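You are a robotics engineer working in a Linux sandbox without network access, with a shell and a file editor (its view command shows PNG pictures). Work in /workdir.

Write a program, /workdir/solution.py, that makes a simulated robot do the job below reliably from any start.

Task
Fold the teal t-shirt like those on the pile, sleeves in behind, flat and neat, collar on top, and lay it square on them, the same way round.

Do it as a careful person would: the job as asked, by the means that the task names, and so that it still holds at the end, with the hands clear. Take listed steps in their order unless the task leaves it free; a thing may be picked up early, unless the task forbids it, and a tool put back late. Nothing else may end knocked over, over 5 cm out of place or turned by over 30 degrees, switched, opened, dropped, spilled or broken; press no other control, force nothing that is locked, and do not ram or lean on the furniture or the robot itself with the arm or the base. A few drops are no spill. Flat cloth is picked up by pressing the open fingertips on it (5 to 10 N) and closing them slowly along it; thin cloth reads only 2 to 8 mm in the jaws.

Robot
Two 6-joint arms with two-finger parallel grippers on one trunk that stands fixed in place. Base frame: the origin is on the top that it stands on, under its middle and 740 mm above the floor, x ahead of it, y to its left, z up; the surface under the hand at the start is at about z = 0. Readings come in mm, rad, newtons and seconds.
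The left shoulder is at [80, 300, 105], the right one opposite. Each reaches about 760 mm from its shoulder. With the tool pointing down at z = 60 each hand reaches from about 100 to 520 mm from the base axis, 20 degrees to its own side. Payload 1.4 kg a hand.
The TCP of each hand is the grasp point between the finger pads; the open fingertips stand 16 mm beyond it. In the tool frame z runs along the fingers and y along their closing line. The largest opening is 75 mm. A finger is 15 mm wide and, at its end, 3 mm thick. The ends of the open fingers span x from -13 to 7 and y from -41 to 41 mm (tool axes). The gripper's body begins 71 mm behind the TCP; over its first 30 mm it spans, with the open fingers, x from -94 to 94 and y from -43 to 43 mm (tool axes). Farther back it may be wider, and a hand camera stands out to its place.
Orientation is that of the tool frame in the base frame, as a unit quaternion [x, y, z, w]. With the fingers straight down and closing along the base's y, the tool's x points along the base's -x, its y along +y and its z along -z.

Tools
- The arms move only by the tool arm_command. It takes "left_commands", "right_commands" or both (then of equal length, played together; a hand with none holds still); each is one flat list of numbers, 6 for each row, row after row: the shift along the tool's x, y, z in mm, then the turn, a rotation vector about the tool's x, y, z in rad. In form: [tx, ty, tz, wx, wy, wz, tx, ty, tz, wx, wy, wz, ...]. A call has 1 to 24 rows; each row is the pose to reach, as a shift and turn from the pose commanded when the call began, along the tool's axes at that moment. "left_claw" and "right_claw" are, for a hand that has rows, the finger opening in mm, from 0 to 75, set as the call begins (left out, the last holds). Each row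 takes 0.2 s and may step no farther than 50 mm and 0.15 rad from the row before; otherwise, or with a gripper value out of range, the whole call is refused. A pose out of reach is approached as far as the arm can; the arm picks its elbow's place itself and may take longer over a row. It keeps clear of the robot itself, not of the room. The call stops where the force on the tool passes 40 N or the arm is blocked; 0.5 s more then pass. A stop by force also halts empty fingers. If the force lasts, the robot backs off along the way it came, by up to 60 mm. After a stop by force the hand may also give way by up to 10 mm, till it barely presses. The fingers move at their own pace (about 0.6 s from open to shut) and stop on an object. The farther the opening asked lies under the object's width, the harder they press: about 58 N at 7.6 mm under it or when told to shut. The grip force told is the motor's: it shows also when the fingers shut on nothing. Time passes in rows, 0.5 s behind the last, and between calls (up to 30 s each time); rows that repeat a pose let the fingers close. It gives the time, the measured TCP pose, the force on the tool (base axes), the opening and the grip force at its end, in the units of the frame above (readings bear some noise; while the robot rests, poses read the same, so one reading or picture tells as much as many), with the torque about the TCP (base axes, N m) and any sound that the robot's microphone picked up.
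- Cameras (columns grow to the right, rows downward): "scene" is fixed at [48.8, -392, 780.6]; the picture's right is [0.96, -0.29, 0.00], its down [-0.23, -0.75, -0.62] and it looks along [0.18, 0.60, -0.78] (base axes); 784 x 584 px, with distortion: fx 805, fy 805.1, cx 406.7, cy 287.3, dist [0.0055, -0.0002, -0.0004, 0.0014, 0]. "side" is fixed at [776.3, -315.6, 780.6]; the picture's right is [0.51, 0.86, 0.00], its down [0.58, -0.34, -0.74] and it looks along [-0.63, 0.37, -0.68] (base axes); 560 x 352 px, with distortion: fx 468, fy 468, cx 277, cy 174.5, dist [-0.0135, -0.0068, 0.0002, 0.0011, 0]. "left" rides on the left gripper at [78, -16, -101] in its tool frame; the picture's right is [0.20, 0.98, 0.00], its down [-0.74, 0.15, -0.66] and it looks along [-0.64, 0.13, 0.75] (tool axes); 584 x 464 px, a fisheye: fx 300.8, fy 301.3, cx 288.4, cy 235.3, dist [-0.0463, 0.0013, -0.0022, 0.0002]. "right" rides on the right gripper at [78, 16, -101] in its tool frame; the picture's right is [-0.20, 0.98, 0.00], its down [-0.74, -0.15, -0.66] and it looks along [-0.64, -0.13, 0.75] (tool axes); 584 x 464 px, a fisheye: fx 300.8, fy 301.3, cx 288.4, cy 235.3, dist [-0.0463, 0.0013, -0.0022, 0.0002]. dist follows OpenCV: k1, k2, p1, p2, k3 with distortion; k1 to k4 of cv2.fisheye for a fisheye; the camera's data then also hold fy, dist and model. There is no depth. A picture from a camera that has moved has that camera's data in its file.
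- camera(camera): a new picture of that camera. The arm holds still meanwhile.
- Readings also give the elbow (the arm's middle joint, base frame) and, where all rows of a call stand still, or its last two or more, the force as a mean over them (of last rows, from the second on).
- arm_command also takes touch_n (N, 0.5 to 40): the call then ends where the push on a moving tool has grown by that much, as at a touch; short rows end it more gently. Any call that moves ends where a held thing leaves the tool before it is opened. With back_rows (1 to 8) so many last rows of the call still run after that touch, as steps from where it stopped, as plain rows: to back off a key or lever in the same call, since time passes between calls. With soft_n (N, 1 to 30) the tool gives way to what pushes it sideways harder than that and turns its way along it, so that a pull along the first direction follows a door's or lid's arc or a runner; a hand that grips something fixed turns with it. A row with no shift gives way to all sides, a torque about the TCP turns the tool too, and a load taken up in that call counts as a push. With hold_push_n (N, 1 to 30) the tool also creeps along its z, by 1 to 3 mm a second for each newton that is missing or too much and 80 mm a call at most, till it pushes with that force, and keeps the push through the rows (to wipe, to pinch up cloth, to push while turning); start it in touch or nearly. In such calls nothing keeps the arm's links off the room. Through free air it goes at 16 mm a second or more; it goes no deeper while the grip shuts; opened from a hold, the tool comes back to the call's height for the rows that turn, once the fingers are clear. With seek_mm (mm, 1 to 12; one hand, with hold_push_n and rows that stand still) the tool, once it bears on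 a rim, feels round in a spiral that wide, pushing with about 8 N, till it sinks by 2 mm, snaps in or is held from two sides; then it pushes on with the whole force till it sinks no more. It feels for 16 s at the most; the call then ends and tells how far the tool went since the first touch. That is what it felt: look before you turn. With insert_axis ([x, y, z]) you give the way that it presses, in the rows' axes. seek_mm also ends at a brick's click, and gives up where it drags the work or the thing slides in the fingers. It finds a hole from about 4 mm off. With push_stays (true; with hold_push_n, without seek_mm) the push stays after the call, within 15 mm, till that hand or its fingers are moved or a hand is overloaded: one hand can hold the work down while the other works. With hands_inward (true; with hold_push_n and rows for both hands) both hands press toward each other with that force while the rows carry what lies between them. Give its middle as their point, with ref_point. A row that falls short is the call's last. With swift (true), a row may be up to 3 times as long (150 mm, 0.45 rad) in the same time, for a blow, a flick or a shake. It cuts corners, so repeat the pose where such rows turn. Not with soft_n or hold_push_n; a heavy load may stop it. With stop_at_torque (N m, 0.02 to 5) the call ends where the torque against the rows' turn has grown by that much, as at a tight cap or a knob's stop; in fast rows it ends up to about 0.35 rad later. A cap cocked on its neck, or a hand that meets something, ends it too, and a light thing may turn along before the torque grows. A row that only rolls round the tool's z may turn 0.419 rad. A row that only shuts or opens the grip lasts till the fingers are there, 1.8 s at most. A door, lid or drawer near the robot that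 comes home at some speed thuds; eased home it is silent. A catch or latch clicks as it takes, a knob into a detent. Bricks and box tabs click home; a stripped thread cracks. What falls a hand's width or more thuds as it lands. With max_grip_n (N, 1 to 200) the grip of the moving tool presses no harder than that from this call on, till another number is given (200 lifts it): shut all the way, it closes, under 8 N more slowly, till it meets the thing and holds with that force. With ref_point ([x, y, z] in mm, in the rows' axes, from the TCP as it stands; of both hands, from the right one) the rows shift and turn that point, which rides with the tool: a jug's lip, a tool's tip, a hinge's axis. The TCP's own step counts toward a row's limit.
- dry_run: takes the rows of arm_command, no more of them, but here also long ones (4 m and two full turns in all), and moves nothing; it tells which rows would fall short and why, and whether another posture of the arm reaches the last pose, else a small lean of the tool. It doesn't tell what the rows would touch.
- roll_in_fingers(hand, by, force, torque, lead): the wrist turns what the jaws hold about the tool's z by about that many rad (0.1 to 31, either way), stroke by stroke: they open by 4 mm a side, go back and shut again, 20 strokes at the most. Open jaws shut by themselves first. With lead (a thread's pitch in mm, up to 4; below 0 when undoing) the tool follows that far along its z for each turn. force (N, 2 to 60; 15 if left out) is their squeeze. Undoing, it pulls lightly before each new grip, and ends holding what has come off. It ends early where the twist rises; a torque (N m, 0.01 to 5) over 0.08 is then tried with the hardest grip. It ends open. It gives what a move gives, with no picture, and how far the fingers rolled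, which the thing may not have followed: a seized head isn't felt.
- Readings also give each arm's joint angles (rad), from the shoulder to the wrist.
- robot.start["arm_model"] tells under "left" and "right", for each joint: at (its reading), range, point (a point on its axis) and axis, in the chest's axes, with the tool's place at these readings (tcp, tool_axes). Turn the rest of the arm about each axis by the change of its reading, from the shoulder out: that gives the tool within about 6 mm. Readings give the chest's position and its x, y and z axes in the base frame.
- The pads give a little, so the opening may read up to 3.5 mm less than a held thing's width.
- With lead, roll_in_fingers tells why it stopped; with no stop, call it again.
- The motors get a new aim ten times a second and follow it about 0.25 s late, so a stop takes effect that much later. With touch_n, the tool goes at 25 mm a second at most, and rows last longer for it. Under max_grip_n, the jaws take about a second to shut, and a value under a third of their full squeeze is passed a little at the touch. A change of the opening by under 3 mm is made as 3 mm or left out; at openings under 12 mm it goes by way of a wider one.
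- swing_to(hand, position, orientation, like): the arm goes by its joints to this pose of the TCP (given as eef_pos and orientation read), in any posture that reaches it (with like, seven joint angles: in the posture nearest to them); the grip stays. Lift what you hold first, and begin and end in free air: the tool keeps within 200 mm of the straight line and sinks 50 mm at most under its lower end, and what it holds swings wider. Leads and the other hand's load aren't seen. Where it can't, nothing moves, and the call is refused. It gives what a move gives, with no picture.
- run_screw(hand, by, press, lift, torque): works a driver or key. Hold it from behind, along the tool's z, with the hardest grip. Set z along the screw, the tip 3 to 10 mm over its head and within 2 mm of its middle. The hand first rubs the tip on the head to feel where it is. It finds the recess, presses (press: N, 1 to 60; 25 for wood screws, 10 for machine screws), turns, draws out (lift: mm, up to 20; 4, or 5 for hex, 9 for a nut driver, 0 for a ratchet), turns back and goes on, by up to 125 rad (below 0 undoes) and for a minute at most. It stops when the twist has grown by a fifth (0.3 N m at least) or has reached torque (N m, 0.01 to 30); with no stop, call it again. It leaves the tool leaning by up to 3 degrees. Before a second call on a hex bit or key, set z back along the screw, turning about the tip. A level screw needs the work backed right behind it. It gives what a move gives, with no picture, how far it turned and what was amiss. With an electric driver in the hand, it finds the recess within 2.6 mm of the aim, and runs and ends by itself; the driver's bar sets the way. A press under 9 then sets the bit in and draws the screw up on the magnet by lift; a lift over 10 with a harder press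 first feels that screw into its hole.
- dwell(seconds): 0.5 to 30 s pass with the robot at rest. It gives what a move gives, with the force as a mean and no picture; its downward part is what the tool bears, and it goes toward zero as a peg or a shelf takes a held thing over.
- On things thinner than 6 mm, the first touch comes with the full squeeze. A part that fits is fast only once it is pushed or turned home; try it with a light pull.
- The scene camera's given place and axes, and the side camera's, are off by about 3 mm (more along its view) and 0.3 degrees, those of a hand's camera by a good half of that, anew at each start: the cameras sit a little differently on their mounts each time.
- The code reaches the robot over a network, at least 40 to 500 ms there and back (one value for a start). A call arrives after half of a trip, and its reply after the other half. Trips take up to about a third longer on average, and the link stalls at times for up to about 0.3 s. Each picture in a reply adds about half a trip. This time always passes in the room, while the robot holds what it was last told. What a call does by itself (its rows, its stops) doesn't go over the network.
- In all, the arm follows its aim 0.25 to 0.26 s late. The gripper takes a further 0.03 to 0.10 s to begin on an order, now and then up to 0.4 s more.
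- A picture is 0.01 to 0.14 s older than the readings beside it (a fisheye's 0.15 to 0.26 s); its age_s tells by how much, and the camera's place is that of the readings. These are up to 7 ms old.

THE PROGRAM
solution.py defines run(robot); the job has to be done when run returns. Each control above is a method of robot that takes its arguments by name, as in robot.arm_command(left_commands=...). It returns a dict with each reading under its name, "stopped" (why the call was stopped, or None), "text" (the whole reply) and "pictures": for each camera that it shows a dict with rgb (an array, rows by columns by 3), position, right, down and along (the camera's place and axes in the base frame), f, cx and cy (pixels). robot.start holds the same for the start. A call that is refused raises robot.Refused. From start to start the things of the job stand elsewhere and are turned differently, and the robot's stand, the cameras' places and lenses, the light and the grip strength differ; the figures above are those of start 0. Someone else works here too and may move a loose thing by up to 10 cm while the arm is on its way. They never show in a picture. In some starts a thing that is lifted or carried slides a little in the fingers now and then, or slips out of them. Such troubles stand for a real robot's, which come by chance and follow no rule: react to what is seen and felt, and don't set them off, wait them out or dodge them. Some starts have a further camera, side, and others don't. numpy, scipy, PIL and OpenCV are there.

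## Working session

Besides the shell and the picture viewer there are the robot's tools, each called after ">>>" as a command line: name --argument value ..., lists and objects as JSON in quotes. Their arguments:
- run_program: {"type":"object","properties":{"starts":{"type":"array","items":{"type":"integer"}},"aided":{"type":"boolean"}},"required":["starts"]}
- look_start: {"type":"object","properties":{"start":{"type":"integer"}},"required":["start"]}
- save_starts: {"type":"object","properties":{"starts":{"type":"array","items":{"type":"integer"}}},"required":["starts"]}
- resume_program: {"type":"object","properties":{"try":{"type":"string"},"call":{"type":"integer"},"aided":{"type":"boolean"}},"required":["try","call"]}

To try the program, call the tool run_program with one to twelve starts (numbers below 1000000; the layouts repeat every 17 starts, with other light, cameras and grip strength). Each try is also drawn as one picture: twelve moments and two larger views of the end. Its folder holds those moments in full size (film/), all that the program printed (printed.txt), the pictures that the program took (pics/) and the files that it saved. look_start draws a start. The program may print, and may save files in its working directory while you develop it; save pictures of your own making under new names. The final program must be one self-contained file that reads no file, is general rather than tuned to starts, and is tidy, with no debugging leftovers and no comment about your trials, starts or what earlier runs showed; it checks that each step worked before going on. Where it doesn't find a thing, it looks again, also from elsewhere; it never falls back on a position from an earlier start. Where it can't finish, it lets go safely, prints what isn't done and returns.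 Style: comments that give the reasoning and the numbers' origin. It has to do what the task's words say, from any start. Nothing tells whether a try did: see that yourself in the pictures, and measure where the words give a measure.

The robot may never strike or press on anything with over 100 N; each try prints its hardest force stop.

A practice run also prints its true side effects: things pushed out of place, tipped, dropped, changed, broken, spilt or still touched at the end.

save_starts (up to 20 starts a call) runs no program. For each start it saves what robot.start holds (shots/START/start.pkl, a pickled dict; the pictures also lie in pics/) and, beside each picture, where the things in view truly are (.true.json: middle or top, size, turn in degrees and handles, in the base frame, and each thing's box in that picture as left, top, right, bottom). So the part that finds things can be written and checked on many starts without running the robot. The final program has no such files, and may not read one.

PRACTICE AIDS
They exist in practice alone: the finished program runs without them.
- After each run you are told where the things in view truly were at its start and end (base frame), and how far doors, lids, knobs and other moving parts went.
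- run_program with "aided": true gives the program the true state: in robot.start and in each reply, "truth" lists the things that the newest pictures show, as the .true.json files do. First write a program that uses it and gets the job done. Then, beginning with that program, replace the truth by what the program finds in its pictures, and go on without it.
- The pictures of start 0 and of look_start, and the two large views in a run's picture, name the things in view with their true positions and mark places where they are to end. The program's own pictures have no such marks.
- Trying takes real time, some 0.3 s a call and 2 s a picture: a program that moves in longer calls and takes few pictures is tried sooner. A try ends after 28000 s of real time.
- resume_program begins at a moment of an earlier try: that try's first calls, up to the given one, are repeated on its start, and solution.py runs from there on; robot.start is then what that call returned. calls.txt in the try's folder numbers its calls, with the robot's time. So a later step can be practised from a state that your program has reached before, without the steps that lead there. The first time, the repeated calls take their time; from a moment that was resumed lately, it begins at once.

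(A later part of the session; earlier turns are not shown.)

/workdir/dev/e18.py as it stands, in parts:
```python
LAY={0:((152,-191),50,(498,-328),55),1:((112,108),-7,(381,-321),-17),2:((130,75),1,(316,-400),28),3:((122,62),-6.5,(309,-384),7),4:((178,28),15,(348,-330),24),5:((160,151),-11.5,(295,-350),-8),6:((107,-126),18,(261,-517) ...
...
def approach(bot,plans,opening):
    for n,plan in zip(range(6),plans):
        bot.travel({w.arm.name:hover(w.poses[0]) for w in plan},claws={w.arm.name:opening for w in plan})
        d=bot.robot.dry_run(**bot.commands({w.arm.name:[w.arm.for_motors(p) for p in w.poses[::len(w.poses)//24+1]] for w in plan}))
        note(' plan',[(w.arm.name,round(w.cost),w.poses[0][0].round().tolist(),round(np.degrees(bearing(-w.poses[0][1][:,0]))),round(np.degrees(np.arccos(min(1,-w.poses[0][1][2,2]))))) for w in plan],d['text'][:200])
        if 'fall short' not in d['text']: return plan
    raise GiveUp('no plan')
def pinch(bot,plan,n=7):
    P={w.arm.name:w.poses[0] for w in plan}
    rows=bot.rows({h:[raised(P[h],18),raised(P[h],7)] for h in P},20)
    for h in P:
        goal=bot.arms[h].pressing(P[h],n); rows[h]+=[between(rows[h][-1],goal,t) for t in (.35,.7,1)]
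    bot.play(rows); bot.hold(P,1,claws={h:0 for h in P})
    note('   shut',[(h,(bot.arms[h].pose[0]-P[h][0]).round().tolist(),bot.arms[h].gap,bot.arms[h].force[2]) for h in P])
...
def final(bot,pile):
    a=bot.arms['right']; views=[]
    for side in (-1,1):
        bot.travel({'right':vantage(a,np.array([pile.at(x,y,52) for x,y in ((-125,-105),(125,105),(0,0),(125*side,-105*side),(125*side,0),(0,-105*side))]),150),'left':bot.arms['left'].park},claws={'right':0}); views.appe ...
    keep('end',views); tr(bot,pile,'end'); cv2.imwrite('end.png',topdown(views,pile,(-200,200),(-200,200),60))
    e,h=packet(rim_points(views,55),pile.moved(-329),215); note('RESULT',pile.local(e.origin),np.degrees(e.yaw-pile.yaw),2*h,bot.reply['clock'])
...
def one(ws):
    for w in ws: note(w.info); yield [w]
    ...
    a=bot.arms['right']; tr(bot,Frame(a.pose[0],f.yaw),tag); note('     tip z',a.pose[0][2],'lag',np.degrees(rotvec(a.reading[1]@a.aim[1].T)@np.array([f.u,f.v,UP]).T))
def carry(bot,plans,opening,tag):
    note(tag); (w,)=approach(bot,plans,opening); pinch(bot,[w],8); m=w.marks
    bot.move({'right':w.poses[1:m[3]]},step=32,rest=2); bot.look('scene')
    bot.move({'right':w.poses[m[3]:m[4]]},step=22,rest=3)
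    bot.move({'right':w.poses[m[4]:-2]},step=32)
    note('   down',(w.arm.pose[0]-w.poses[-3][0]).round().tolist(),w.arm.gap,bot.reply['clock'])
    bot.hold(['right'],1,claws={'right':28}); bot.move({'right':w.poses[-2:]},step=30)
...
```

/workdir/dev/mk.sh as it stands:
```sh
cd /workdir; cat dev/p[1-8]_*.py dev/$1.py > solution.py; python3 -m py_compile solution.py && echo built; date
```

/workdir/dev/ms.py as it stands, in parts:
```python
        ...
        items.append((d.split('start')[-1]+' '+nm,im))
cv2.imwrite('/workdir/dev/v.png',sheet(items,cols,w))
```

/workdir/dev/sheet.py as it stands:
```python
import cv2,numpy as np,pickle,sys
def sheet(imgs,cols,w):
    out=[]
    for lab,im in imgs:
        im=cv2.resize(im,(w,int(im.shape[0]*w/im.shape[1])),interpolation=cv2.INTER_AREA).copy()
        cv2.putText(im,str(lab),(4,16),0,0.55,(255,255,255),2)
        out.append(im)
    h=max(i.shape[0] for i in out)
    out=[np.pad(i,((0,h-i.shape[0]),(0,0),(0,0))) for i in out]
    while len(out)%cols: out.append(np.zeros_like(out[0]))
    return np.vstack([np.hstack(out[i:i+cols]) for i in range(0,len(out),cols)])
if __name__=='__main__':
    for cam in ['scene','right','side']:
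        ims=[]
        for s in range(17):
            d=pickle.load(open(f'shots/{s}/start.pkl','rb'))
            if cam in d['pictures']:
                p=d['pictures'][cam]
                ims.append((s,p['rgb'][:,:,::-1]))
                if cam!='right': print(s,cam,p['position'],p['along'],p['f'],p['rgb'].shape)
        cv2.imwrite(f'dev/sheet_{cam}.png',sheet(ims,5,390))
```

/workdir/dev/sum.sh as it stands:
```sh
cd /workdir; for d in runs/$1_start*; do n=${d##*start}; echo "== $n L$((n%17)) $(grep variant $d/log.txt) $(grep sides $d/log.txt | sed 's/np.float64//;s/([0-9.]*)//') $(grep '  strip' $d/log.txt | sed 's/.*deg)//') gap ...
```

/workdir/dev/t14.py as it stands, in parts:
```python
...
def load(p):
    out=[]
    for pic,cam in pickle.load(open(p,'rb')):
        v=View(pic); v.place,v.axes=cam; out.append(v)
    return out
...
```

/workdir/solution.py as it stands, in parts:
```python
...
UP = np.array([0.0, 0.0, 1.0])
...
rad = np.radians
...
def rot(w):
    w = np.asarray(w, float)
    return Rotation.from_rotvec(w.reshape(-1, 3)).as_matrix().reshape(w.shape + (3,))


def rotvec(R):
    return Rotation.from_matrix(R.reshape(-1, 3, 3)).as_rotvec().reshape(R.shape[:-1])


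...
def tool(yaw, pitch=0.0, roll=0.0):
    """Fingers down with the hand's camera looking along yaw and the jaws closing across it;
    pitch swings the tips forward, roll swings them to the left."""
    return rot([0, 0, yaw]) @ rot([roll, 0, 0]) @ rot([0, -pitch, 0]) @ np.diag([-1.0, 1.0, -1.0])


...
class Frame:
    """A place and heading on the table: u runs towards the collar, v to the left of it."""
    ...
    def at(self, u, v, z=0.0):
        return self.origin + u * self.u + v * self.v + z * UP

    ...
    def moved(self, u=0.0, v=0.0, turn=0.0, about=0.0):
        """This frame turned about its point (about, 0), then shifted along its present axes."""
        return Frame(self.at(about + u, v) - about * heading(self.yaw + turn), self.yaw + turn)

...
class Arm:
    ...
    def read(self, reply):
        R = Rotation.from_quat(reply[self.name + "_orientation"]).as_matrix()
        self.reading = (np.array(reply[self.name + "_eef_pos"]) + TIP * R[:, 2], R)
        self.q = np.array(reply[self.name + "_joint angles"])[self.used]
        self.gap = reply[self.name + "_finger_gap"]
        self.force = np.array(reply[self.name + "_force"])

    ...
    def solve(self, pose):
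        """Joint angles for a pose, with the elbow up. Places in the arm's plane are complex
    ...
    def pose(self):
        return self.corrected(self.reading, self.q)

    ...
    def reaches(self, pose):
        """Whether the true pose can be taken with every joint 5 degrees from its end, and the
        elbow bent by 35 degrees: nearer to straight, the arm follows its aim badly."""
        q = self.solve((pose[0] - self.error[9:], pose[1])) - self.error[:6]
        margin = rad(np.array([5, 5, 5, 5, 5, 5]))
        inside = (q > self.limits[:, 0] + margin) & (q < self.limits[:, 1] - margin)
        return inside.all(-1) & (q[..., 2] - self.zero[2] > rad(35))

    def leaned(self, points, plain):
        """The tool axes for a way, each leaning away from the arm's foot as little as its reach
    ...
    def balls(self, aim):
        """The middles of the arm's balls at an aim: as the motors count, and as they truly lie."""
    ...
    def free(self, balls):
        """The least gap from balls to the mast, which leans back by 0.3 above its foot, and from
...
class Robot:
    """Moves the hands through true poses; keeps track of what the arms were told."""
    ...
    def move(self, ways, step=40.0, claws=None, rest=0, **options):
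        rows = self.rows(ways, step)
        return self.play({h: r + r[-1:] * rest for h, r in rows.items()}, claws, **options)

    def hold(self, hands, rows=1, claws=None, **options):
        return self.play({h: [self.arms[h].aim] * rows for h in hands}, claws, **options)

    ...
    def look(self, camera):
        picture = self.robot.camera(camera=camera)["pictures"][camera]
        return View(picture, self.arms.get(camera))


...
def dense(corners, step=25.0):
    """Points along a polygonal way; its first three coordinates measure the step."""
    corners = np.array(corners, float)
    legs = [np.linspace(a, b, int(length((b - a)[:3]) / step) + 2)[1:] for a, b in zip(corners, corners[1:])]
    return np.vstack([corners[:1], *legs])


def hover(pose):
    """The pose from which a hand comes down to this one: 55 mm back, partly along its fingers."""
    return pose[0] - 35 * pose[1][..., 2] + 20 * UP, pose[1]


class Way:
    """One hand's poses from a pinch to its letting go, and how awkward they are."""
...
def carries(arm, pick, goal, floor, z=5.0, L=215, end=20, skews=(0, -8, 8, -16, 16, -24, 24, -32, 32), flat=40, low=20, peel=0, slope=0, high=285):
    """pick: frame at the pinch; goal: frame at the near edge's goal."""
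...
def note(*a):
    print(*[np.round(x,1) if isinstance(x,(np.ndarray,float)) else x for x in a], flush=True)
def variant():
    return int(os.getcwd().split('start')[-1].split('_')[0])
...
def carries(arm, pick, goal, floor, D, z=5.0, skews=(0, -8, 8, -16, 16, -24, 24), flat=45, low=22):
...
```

```bash
cd /workdir/dev; python3 - <<'E'
s=open('e18.py').read()
a=s.index('def carry(bot')
new='''def carries(arm, pick, goal, floor, opening=70, peel=0, brush=0, z=5.0, skews=(0, -8, 8, -16, 16, -24, 24), flat=40, low=20, up=0, **_):
    D=(opening-8)/2; L=448-203-D; top=floor+L+8; high=top+20; end=D-11
    lay=[goal.at(227, 0, high),goal.at(223, 0, top - 20),goal.at(200,0,top-43)]
    if brush: lay=[goal.at(215+brush, 0, high),goal.at(215+brush, 0, top - 55),goal.at(186,0,top-55)]
    keys = np.array([pick.at(0, 0, z), pick.at(0, 0, z + 25), pick.at(peel, 0, L - 15), pick.at(peel, 0, high), *lay,
                     goal.at(end + 20, 0, floor + low + 14), goal.at(end, 0, floor + low)])
    flip, pitch, skew = (a.ravel() for a in np.meshgrid([-90, 90], np.arange(-44, 45, 8.8), skews))
    roll, tilt = (a.ravel() for a in np.meshgrid(np.arange(-20, 71, 10), [0, -5, 5, -10, 10, -20, 20, -30, 30]))
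    grips = np.array([tool(rad(a), rad(b)) for a, b in zip(flip, pitch)])
    leans = rot(-rad(roll)[:, None] * [0, 1, 0]) @ rot(rad(tilt)[:, None] * [1, 0, 0])
    first = rot((pick.yaw + rad(skew))[:, None] * UP)
    axes = [first @ grips] * 2
    cost = np.where(arm.reaches((keys[0], axes[0])) & arm.reaches(hover((keys[0], axes[0]))), 3 * abs(skew) + pitch ** 2 / 30, np.inf)
    last = rot(goal.yaw * UP)
    upright = tilt ** 2 / 4 + (roll-up) ** 2 / 400; lying=tilt ** 2 / 4 + (roll - flat) ** 2 / 100
    for k, turn, price in ((2, first[:, None], upright), (3, first[:, None], upright), (4, last, upright),
                           (5, last, upright), (6,last,upright/4), (8, last, lying)):
        tried = turn @ leans @ grips[:, None]
        good = arm.reaches((keys[k], tried)) & np.isfinite(cost)[:, None]
        if k >= 7 and good.any():
            good[good] = arm.free(arm.balls((keys[k], tried[good]))) > 12
        price = np.where(good, price, np.inf)
        cost = cost + price.min(1)
        axes += [tried[np.arange(len(tried)), price.argmin(1)]] * (2 if k == 8 else 1)
    W = dense(np.c_[keys, np.arange(len(keys))], 30)
    for i in np.argsort(cost)[:min(25, np.isfinite(cost).sum())]:
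        k = np.minimum(W[:, 3].astype(int), len(keys) - 2)
        A = np.array([a[i] for a in axes])
        plain = A[k] @ rot((W[:, 3] - k)[:, None] * rotvec(A[k].swapaxes(1, 2) @ A[k + 1]))
        R, lean, whole = arm.leaned(W[:, :3], plain)
        points = np.vstack([W[:, :3], keys[-1] - 20 * R[-1, :, 2], keys[-1] - 45 * R[-1, :, 2] + 20 * UP])
        R = np.concatenate([R, R[-1:], R[-1:]])
        points = points + 3 * R[:, :, 0]
        q = arm.solve((points, R))
        if whole and arm.reaches((points, R)).all() and abs(np.diff(q, axis=0)).max() < 0.6 and arm.free(arm.balls((points, R))).min() > 5:
            way = Way(arm, points, R, None, cost[i])
            way.marks = [int(np.argmax(W[:, 3] >= j - 1e-6)) + 1 for j in range(9)]
            way.info = dict(flip=int(flip[i]), pitch=round(pitch[i]), skew=int(skew[i]), lean=round(np.degrees(lean.max())),
                            rt=[(round(np.degrees(np.arctan2(M[0, 2], M[2, 2]))), round(np.degrees(np.arcsin(-M[1, 2])))) for M in
                                [(first[i] if j < 4 else last).T @ A[j] @ grips[i].T for j in (2, 3, 4, 5, 6,8)]])
            yield way
def carry(bot,f,pile,P):
    note('single'); (w,)=approach(bot,one(carries(bot.arms['right'],f.moved(203),pile.moved(-114),42,**P)),P.get('opening',70)); pinch(bot,[w],P.get('press',8)); m=w.marks
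    cv2.imwrite('pinch.png',bot.look('right').picture['rgb'][...,::-1])
    bot.move({'right':w.poses[1:m[3]]},step=32,rest=2); cv2.imwrite('hang.png',bot.look('scene').picture['rgb'][...,::-1]); note('  held',w.arm.gap)
    bot.move({'right':w.poses[m[3]:m[4]]},step=22,rest=3)
    bot.move({'right':w.poses[m[4]:-2]},step=32)
    note('   down',(w.arm.pose[0]-w.poses[-3][0]).round().tolist(),w.arm.gap,bot.reply['clock'])
    bot.hold(['right'],1,claws={'right':28}); bot.move({'right':w.poses[-2:]},step=30)
class Resumed:
    def __init__(s,robot,base): s.r=robot; s.start=pickle.load(open('/workdir/shots/%d/start.pkl'%(base%17),'rb'))
    def __getattr__(s,k): return getattr(s.r,k)
def run(robot):
    import sys,json,glob; sys.stdout=open('log.txt','w'); n=variant()
    Q=json.load(open('/workdir/dev/queue.json')); P=Q.pop(0); json.dump(Q,open('/workdir/dev/queue.json','w')); note('variant',P)
    d=sorted(glob.glob('/workdir/runs/*_start%d/f.pkl'%n))[0][:-5]
    bot=Robot(Resumed(robot,n)); L=LAY[n%17]; pile=Frame(L[2],rad(L[3]))
    for h,e in pickle.load(open(d+'err.pkl','rb')).items():
        a=bot.arms[h]; a.error=e; a.read(robot.start); a.aim=a.reading
    o,y,_=pickle.load(open(d+'f.pkl','rb'))
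    try: carry(bot,Frame(o,y),pile,P); final(bot,pile)
    except GiveUp as e: note('gave up',e)
'''
open('e20.py','w').write(s[:a]+new)
E
grep -n -A6 "^class Resumed" ../runs/016_start38/solution.py | cut -c1-240; sh mk.sh e20; for n in 449 442 466 434; do sed -n '30,34p' ../runs/021_start$n/calls.txt | tr '\n' ';'; echo; done
python3 -c "
import json
V=[dict(opening=40),dict(peel=140),dict(brush=50),dict(press=16)]
json.dump(V*2,open('queue.json','w'))"
```

```text
762:class Resumed:
763-    def __init__(s,robot,n):
764-        s.r=robot; s.start=dict(pickle.load(open('/workdir/shots/%d/start.pkl'%(n%17),'rb')))
765-    def __getattr__(s,k): return getattr(s.r,k)
766-def resume(robot,run):
767-    import sys; sys.stdout=open('log.txt','w')
768-    bot=Robot(Resumed(robot,variant()))
built
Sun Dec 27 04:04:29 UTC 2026
30 68.9 s arm_command;31 69.3 s camera;32 71.1 s arm_command;33 75.4 s arm_command;34 75.8 s dry_run;
30 68.9 s arm_command;31 69.2 s camera;32 70.7 s arm_command;33 76.1 s arm_command;34 76.4 s dry_run;
30 64.5 s arm_command;31 64.8 s camera;32 66.4 s arm_command;33 70.8 s arm_command;34 71.1 s dry_run;
30 66.3 s arm_command;31 66.6 s camera;32 68.2 s arm_command;33 73.7 s arm_command;34 74.0 s dry_run;
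```

>>> resume_program --try "021_start449" --call 32 --aided true

```text
start 449: the program ran to its end; ended at 109 s after 15 calls; force stops 0; side effects: none; picture: runs/023_start449/film.png
truly, at the start (base frame, mm): teal t-shirt middle [353.0, 84.0, 2.0], its own corners (two of the hem, then the upper outer ends) [[89.0, -23.0, 2.0], [364.0, -193.0, 7.0], [628.0, 45.0, 3.0], [202.0, 316.0, 2.0]], the middle of its top edge [462.0, 255.0, 2.0], 100% lying open; folded yellow t-shirt middle [423.0, -302.0, 31.0], turned -16.0 degrees; folded red t-shirt middle [435.0, -297.0, 10.0], turned -18.0 degrees; starch tin middle [177.0, 559.0, 159.0], turned -45.0 degrees
truly, at the end (base frame, mm): teal t-shirt middle [421.0, -296.0, 62.0], its own corners (two of the hem, then the upper outer ends) [[355.0, -248.0, 43.0], [478.0, -283.0, 47.0], [470.0, -233.0, 61.0], [440.0, -191.0, 43.0]], the middle of its top edge [445.0, -205.0, 49.0], 26% lying open; folded yellow t-shirt middle [423.0, -302.0, 31.0], turned -16.0 degrees; folded red t-shirt middle [435.0, -297.0, 10.0], turned -18.0 degrees; starch tin middle [177.0, 559.0, 159.0], turned -45.0 degrees; soap tin middle [85.0, 651.0, 139.0], turned -45.0 degrees
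```

>>> resume_program --try "021_start449" --call 32 --aided true

```text
start 449: the program ran to its end; ended at 111 s after 16 calls; force stops 0; side effects: none; picture: runs/024_start449/film.png
truly, at the start (base frame, mm): teal t-shirt middle [353.0, 84.0, 2.0], its own corners (two of the hem, then the upper outer ends) [[89.0, -23.0, 2.0], [364.0, -193.0, 7.0], [628.0, 45.0, 3.0], [202.0, 316.0, 2.0]], the middle of its top edge [462.0, 255.0, 2.0], 100% lying open; folded yellow t-shirt middle [423.0, -302.0, 31.0], turned -16.0 degrees; folded red t-shirt middle [435.0, -297.0, 10.0], turned -18.0 degrees; starch tin middle [177.0, 559.0, 159.0], turned -45.0 degrees
truly, at the end (base frame, mm): teal t-shirt middle [417.0, -300.0, 59.0], its own corners (two of the hem, then the upper outer ends) [[420.0, -241.0, 60.0], [412.0, -258.0, 43.0], [483.0, -238.0, 43.0], [475.0, -259.0, 64.0]], the middle of its top edge [440.0, -205.0, 43.0], 26% lying open; folded yellow t-shirt middle [423.0, -302.0, 31.0], turned -16.0 degrees; folded red t-shirt middle [435.0, -297.0, 10.0], turned -18.0 degrees; starch tin middle [177.0, 559.0, 159.0], turned -45.0 degrees; soap tin middle [85.0, 651.0, 139.0], turned -45.0 degrees
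```

>>> resume_program --try "021_start449" --call 32 --aided true

```text
start 449: the program ran to its end; ended at 108 s after 15 calls; force stops 0; side effects: none; picture: runs/025_start449/film.png
truly, at the start (base frame, mm): teal t-shirt middle [353.0, 84.0, 2.0], its own corners (two of the hem, then the upper outer ends) [[89.0, -23.0, 2.0], [364.0, -193.0, 7.0], [628.0, 45.0, 3.0], [202.0, 316.0, 2.0]], the middle of its top edge [462.0, 255.0, 2.0], 100% lying open; folded yellow t-shirt middle [423.0, -302.0, 31.0], turned -16.0 degrees; folded red t-shirt middle [435.0, -297.0, 10.0], turned -18.0 degrees; starch tin middle [177.0, 559.0, 159.0], turned -45.0 degrees
truly, at the end (base frame, mm): teal t-shirt middle [419.0, -304.0, 59.0], its own corners (two of the hem, then the upper outer ends) [[420.0, -227.0, 61.0], [438.0, -250.0, 43.0], [452.0, -201.0, 44.0], [468.0, -263.0, 63.0]], the middle of its top edge [453.0, -204.0, 54.0], 26% lying open; folded yellow t-shirt middle [423.0, -302.0, 31.0], turned -16.0 degrees; folded red t-shirt middle [435.0, -297.0, 10.0], turned -18.0 degrees; starch tin middle [177.0, 559.0, 159.0], turned -45.0 degrees; soap tin middle [85.0, 651.0, 139.0], turned -45.0 degrees
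```

>>> resume_program --try "021_start449" --call 32 --aided true

```text
start 449: the program ran to its end; ended at 108 s after 15 calls; force stops 0; side effects: none; picture: runs/026_start449/film.png
truly, at the start (base frame, mm): teal t-shirt middle [353.0, 84.0, 2.0], its own corners (two of the hem, then the upper outer ends) [[89.0, -23.0, 2.0], [364.0, -193.0, 7.0], [628.0, 45.0, 3.0], [202.0, 316.0, 2.0]], the middle of its top edge [462.0, 255.0, 2.0], 100% lying open; folded yellow t-shirt middle [423.0, -302.0, 31.0], turned -16.0 degrees; folded red t-shirt middle [435.0, -297.0, 10.0], turned -18.0 degrees; starch tin middle [177.0, 559.0, 159.0], turned -45.0 degrees
truly, at the end (base frame, mm): teal t-shirt middle [421.0, -305.0, 60.0], its own corners (two of the hem, then the upper outer ends) [[426.0, -242.0, 55.0], [458.0, -276.0, 43.0], [440.0, -221.0, 44.0], [468.0, -261.0, 65.0]], the middle of its top edge [442.0, -217.0, 51.0], 27% lying open; folded yellow t-shirt middle [423.0, -302.0, 31.0], turned -16.0 degrees; folded red t-shirt middle [435.0, -297.0, 10.0], turned -18.0 degrees; starch tin middle [177.0, 559.0, 159.0], turned -45.0 degrees; soap tin middle [85.0, 651.0, 139.0], turned -45.0 degrees
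```

>>> resume_program --try "021_start442" --call 32 --aided true

```text
start 442: the program ran to its end; ended at 105 s after 16 calls; force stops 0; side effects: none; picture: runs/027_start442/film.png
truly, at the start (base frame, mm): teal t-shirt middle [302.0, -14.0, 2.0], its own corners (two of the hem, then the upper outer ends) [[25.0, -83.0, 2.0], [279.0, -299.0, 2.0], [568.0, -90.0, 3.0], [183.0, 236.0, 3.0]], the middle of its top edge [433.0, 140.0, 2.0], 100% lying open; folded yellow t-shirt middle [498.0, -328.0, 31.0], turned -35.0 degrees; folded red t-shirt middle [507.0, -318.0, 10.0], turned -37.0 degrees; starch tin middle [177.0, 559.0, 159.0], turned -45.0 degrees
truly, at the end (base frame, mm): teal t-shirt middle [501.0, -320.0, 58.0], its own corners (two of the hem, then the upper outer ends) [[521.0, -282.0, 54.0], [573.0, -310.0, 43.0], [564.0, -223.0, 17.0], [549.0, -275.0, 47.0]], the middle of its top edge [577.0, -233.0, 41.0], 28% lying open; folded yellow t-shirt middle [498.0, -328.0, 31.0], turned -35.0 degrees; folded red t-shirt middle [507.0, -318.0, 10.0], turned -37.0 degrees; starch tin middle [177.0, 559.0, 159.0], turned -45.0 degrees; soap tin middle [85.0, 651.0, 139.0], turned -45.0 degrees
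```

>>> resume_program --try "021_start442" --call 32 --aided true

```text
start 442: the program ran to its end; ended at 109 s after 16 calls; force stops 0; side effects: none; picture: runs/028_start442/film.png
truly, at the start (base frame, mm): teal t-shirt middle [302.0, -14.0, 2.0], its own corners (two of the hem, then the upper outer ends) [[25.0, -83.0, 2.0], [279.0, -299.0, 2.0], [568.0, -90.0, 3.0], [183.0, 236.0, 3.0]], the middle of its top edge [433.0, 140.0, 2.0], 100% lying open; folded yellow t-shirt middle [498.0, -328.0, 31.0], turned -35.0 degrees; folded red t-shirt middle [507.0, -318.0, 10.0], turned -37.0 degrees; starch tin middle [177.0, 559.0, 159.0], turned -45.0 degrees
truly, at the end (base frame, mm): teal t-shirt middle [500.0, -329.0, 59.0], its own corners (two of the hem, then the upper outer ends) [[532.0, -283.0, 49.0], [545.0, -288.0, 48.0], [515.0, -233.0, 49.0], [562.0, -294.0, 53.0]], the middle of its top edge [571.0, -238.0, 40.0], 28% lying open; folded yellow t-shirt middle [498.0, -328.0, 31.0], turned -35.0 degrees; folded red t-shirt middle [507.0, -318.0, 10.0], turned -37.0 degrees; starch tin middle [177.0, 559.0, 159.0], turned -45.0 degrees; soap tin middle [85.0, 651.0, 139.0], turned -45.0 degrees
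```

>>> resume_program --try "021_start442" --call 32 --aided true

```text
start 442: the program ran to its end; ended at 109 s after 16 calls; force stops 0; side effects: none; picture: runs/029_start442/film.png
truly, at the start (base frame, mm): teal t-shirt middle [302.0, -14.0, 2.0], its own corners (two of the hem, then the upper outer ends) [[25.0, -83.0, 2.0], [279.0, -299.0, 2.0], [568.0, -90.0, 3.0], [183.0, 236.0, 3.0]], the middle of its top edge [433.0, 140.0, 2.0], 100% lying open; folded yellow t-shirt middle [498.0, -328.0, 31.0], turned -35.0 degrees; folded red t-shirt middle [507.0, -318.0, 10.0], turned -37.0 degrees; starch tin middle [177.0, 559.0, 159.0], turned -45.0 degrees
truly, at the end (base frame, mm): teal t-shirt middle [504.0, -328.0, 57.0], its own corners (two of the hem, then the upper outer ends) [[541.0, -275.0, 58.0], [562.0, -280.0, 52.0], [510.0, -231.0, 57.0], [566.0, -280.0, 53.0]], the middle of its top edge [580.0, -246.0, 41.0], 28% lying open; folded yellow t-shirt middle [498.0, -328.0, 31.0], turned -35.0 degrees; folded red t-shirt middle [507.0, -318.0, 10.0], turned -37.0 degrees; starch tin middle [177.0, 559.0, 159.0], turned -45.0 degrees; soap tin middle [85.0, 651.0, 139.0], turned -45.0 degrees
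```

>>> resume_program --try "021_start442" --call 32 --aided true

```text
start 442: the program ran to its end; ended at 108 s after 16 calls; force stops 0; side effects: none; picture: runs/030_start442/film.png
truly, at the start (base frame, mm): teal t-shirt middle [302.0, -14.0, 2.0], its own corners (two of the hem, then the upper outer ends) [[25.0, -83.0, 2.0], [279.0, -299.0, 2.0], [568.0, -90.0, 3.0], [183.0, 236.0, 3.0]], the middle of its top edge [433.0, 140.0, 2.0], 100% lying open; folded yellow t-shirt middle [498.0, -328.0, 31.0], turned -35.0 degrees; folded red t-shirt middle [507.0, -318.0, 10.0], turned -37.0 degrees; starch tin middle [177.0, 559.0, 159.0], turned -45.0 degrees
truly, at the end (base frame, mm): teal t-shirt middle [502.0, -325.0, 59.0], its own corners (two of the hem, then the upper outer ends) [[529.0, -273.0, 50.0], [562.0, -292.0, 50.0], [508.0, -230.0, 53.0], [555.0, -274.0, 43.0]], the middle of its top edge [577.0, -242.0, 37.0], 28% lying open; folded yellow t-shirt middle [498.0, -328.0, 31.0], turned -35.0 degrees; folded red t-shirt middle [507.0, -318.0, 10.0], turned -37.0 degrees; starch tin middle [177.0, 559.0, 159.0], turned -45.0 degrees; soap tin middle [85.0, 651.0, 139.0], turned -45.0 degrees
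```

```bash
cd /workdir/dev; cat > rs.py <<'E'
# contact sheet over a range of run numbers: rs.py FROM TO cols width file...
import sys,cv2,glob,re
from sheet import sheet
a,b,cols,w=map(int,sys.argv[1:5]); items=[]
for r in range(a,b+1):
  for d in sorted(glob.glob(f'/workdir/runs/{r:03d}_start*')):
    log=open(d+'/log.txt').read(); v=re.sub(r"[{}' ]",'',log.split('\n')[0][8:])
    print(d[-12:],v,re.findall(r'held (\S+)',log),re.findall(r"'pitch.*?'lean",log)[-1:],re.findall(r'own end.*top (\d+)',log),re.findall(r'packet.*deg\) (.*?) \[',log),re.findall(r'(?:cut short|gave).*',log))
    for p in sys.argv[5:]:
        im=cv2.imread(f'{d}/{p}')
        if im is not None: items.append((f"{r} {d.split('start')[-1]} {v}",im))
cv2.imwrite('/workdir/dev/v.png',sheet(items,cols,w))
E
python3 rs.py 23 30 4 440 end.png pinch.png
```

```text
023_start449 opening:40 ['3.8'] ["'pitch': 18, 'skew': 0, 'lean"] ['94'] ['near 216 far 430 right -87 left 84'] []
024_start449 peel:140 ['4.8'] ["'pitch': 9, 'skew': 0, 'lean"] ['91'] ['near 214 far 436 right -91 left 91'] []
025_start449 brush:50 ['4.8'] ["'pitch': 9, 'skew': 0, 'lean"] ['86'] ['near 212 far 430 right -87 left 87'] []
026_start449 press:16 ['4.5'] ["'pitch': 9, 'skew': 0, 'lean"] ['88'] ['near 215 far 434 right -92 left 92'] []
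027_start442 opening:40 ['3.1'] ["'pitch': 9, 'skew': 0, 'lean"] ['86'] ['near 220 far 440 right -86 left 87'] []
028_start442 peel:140 ['4.2'] ["'pitch': 9, 'skew': 0, 'lean"] ['84'] ['near 220 far 434 right -90 left 89'] []
029_start442 brush:50 ['4.3'] ["'pitch': 9, 'skew': 0, 'lean"] ['79'] ['near 218 far 435 right -90 left 90'] []
030_start442 press:16 ['4.8'] ["'pitch': 9, 'skew': 0, 'lean"] ['82'] ['near 220 far 435 right -91 left 89'] []
```

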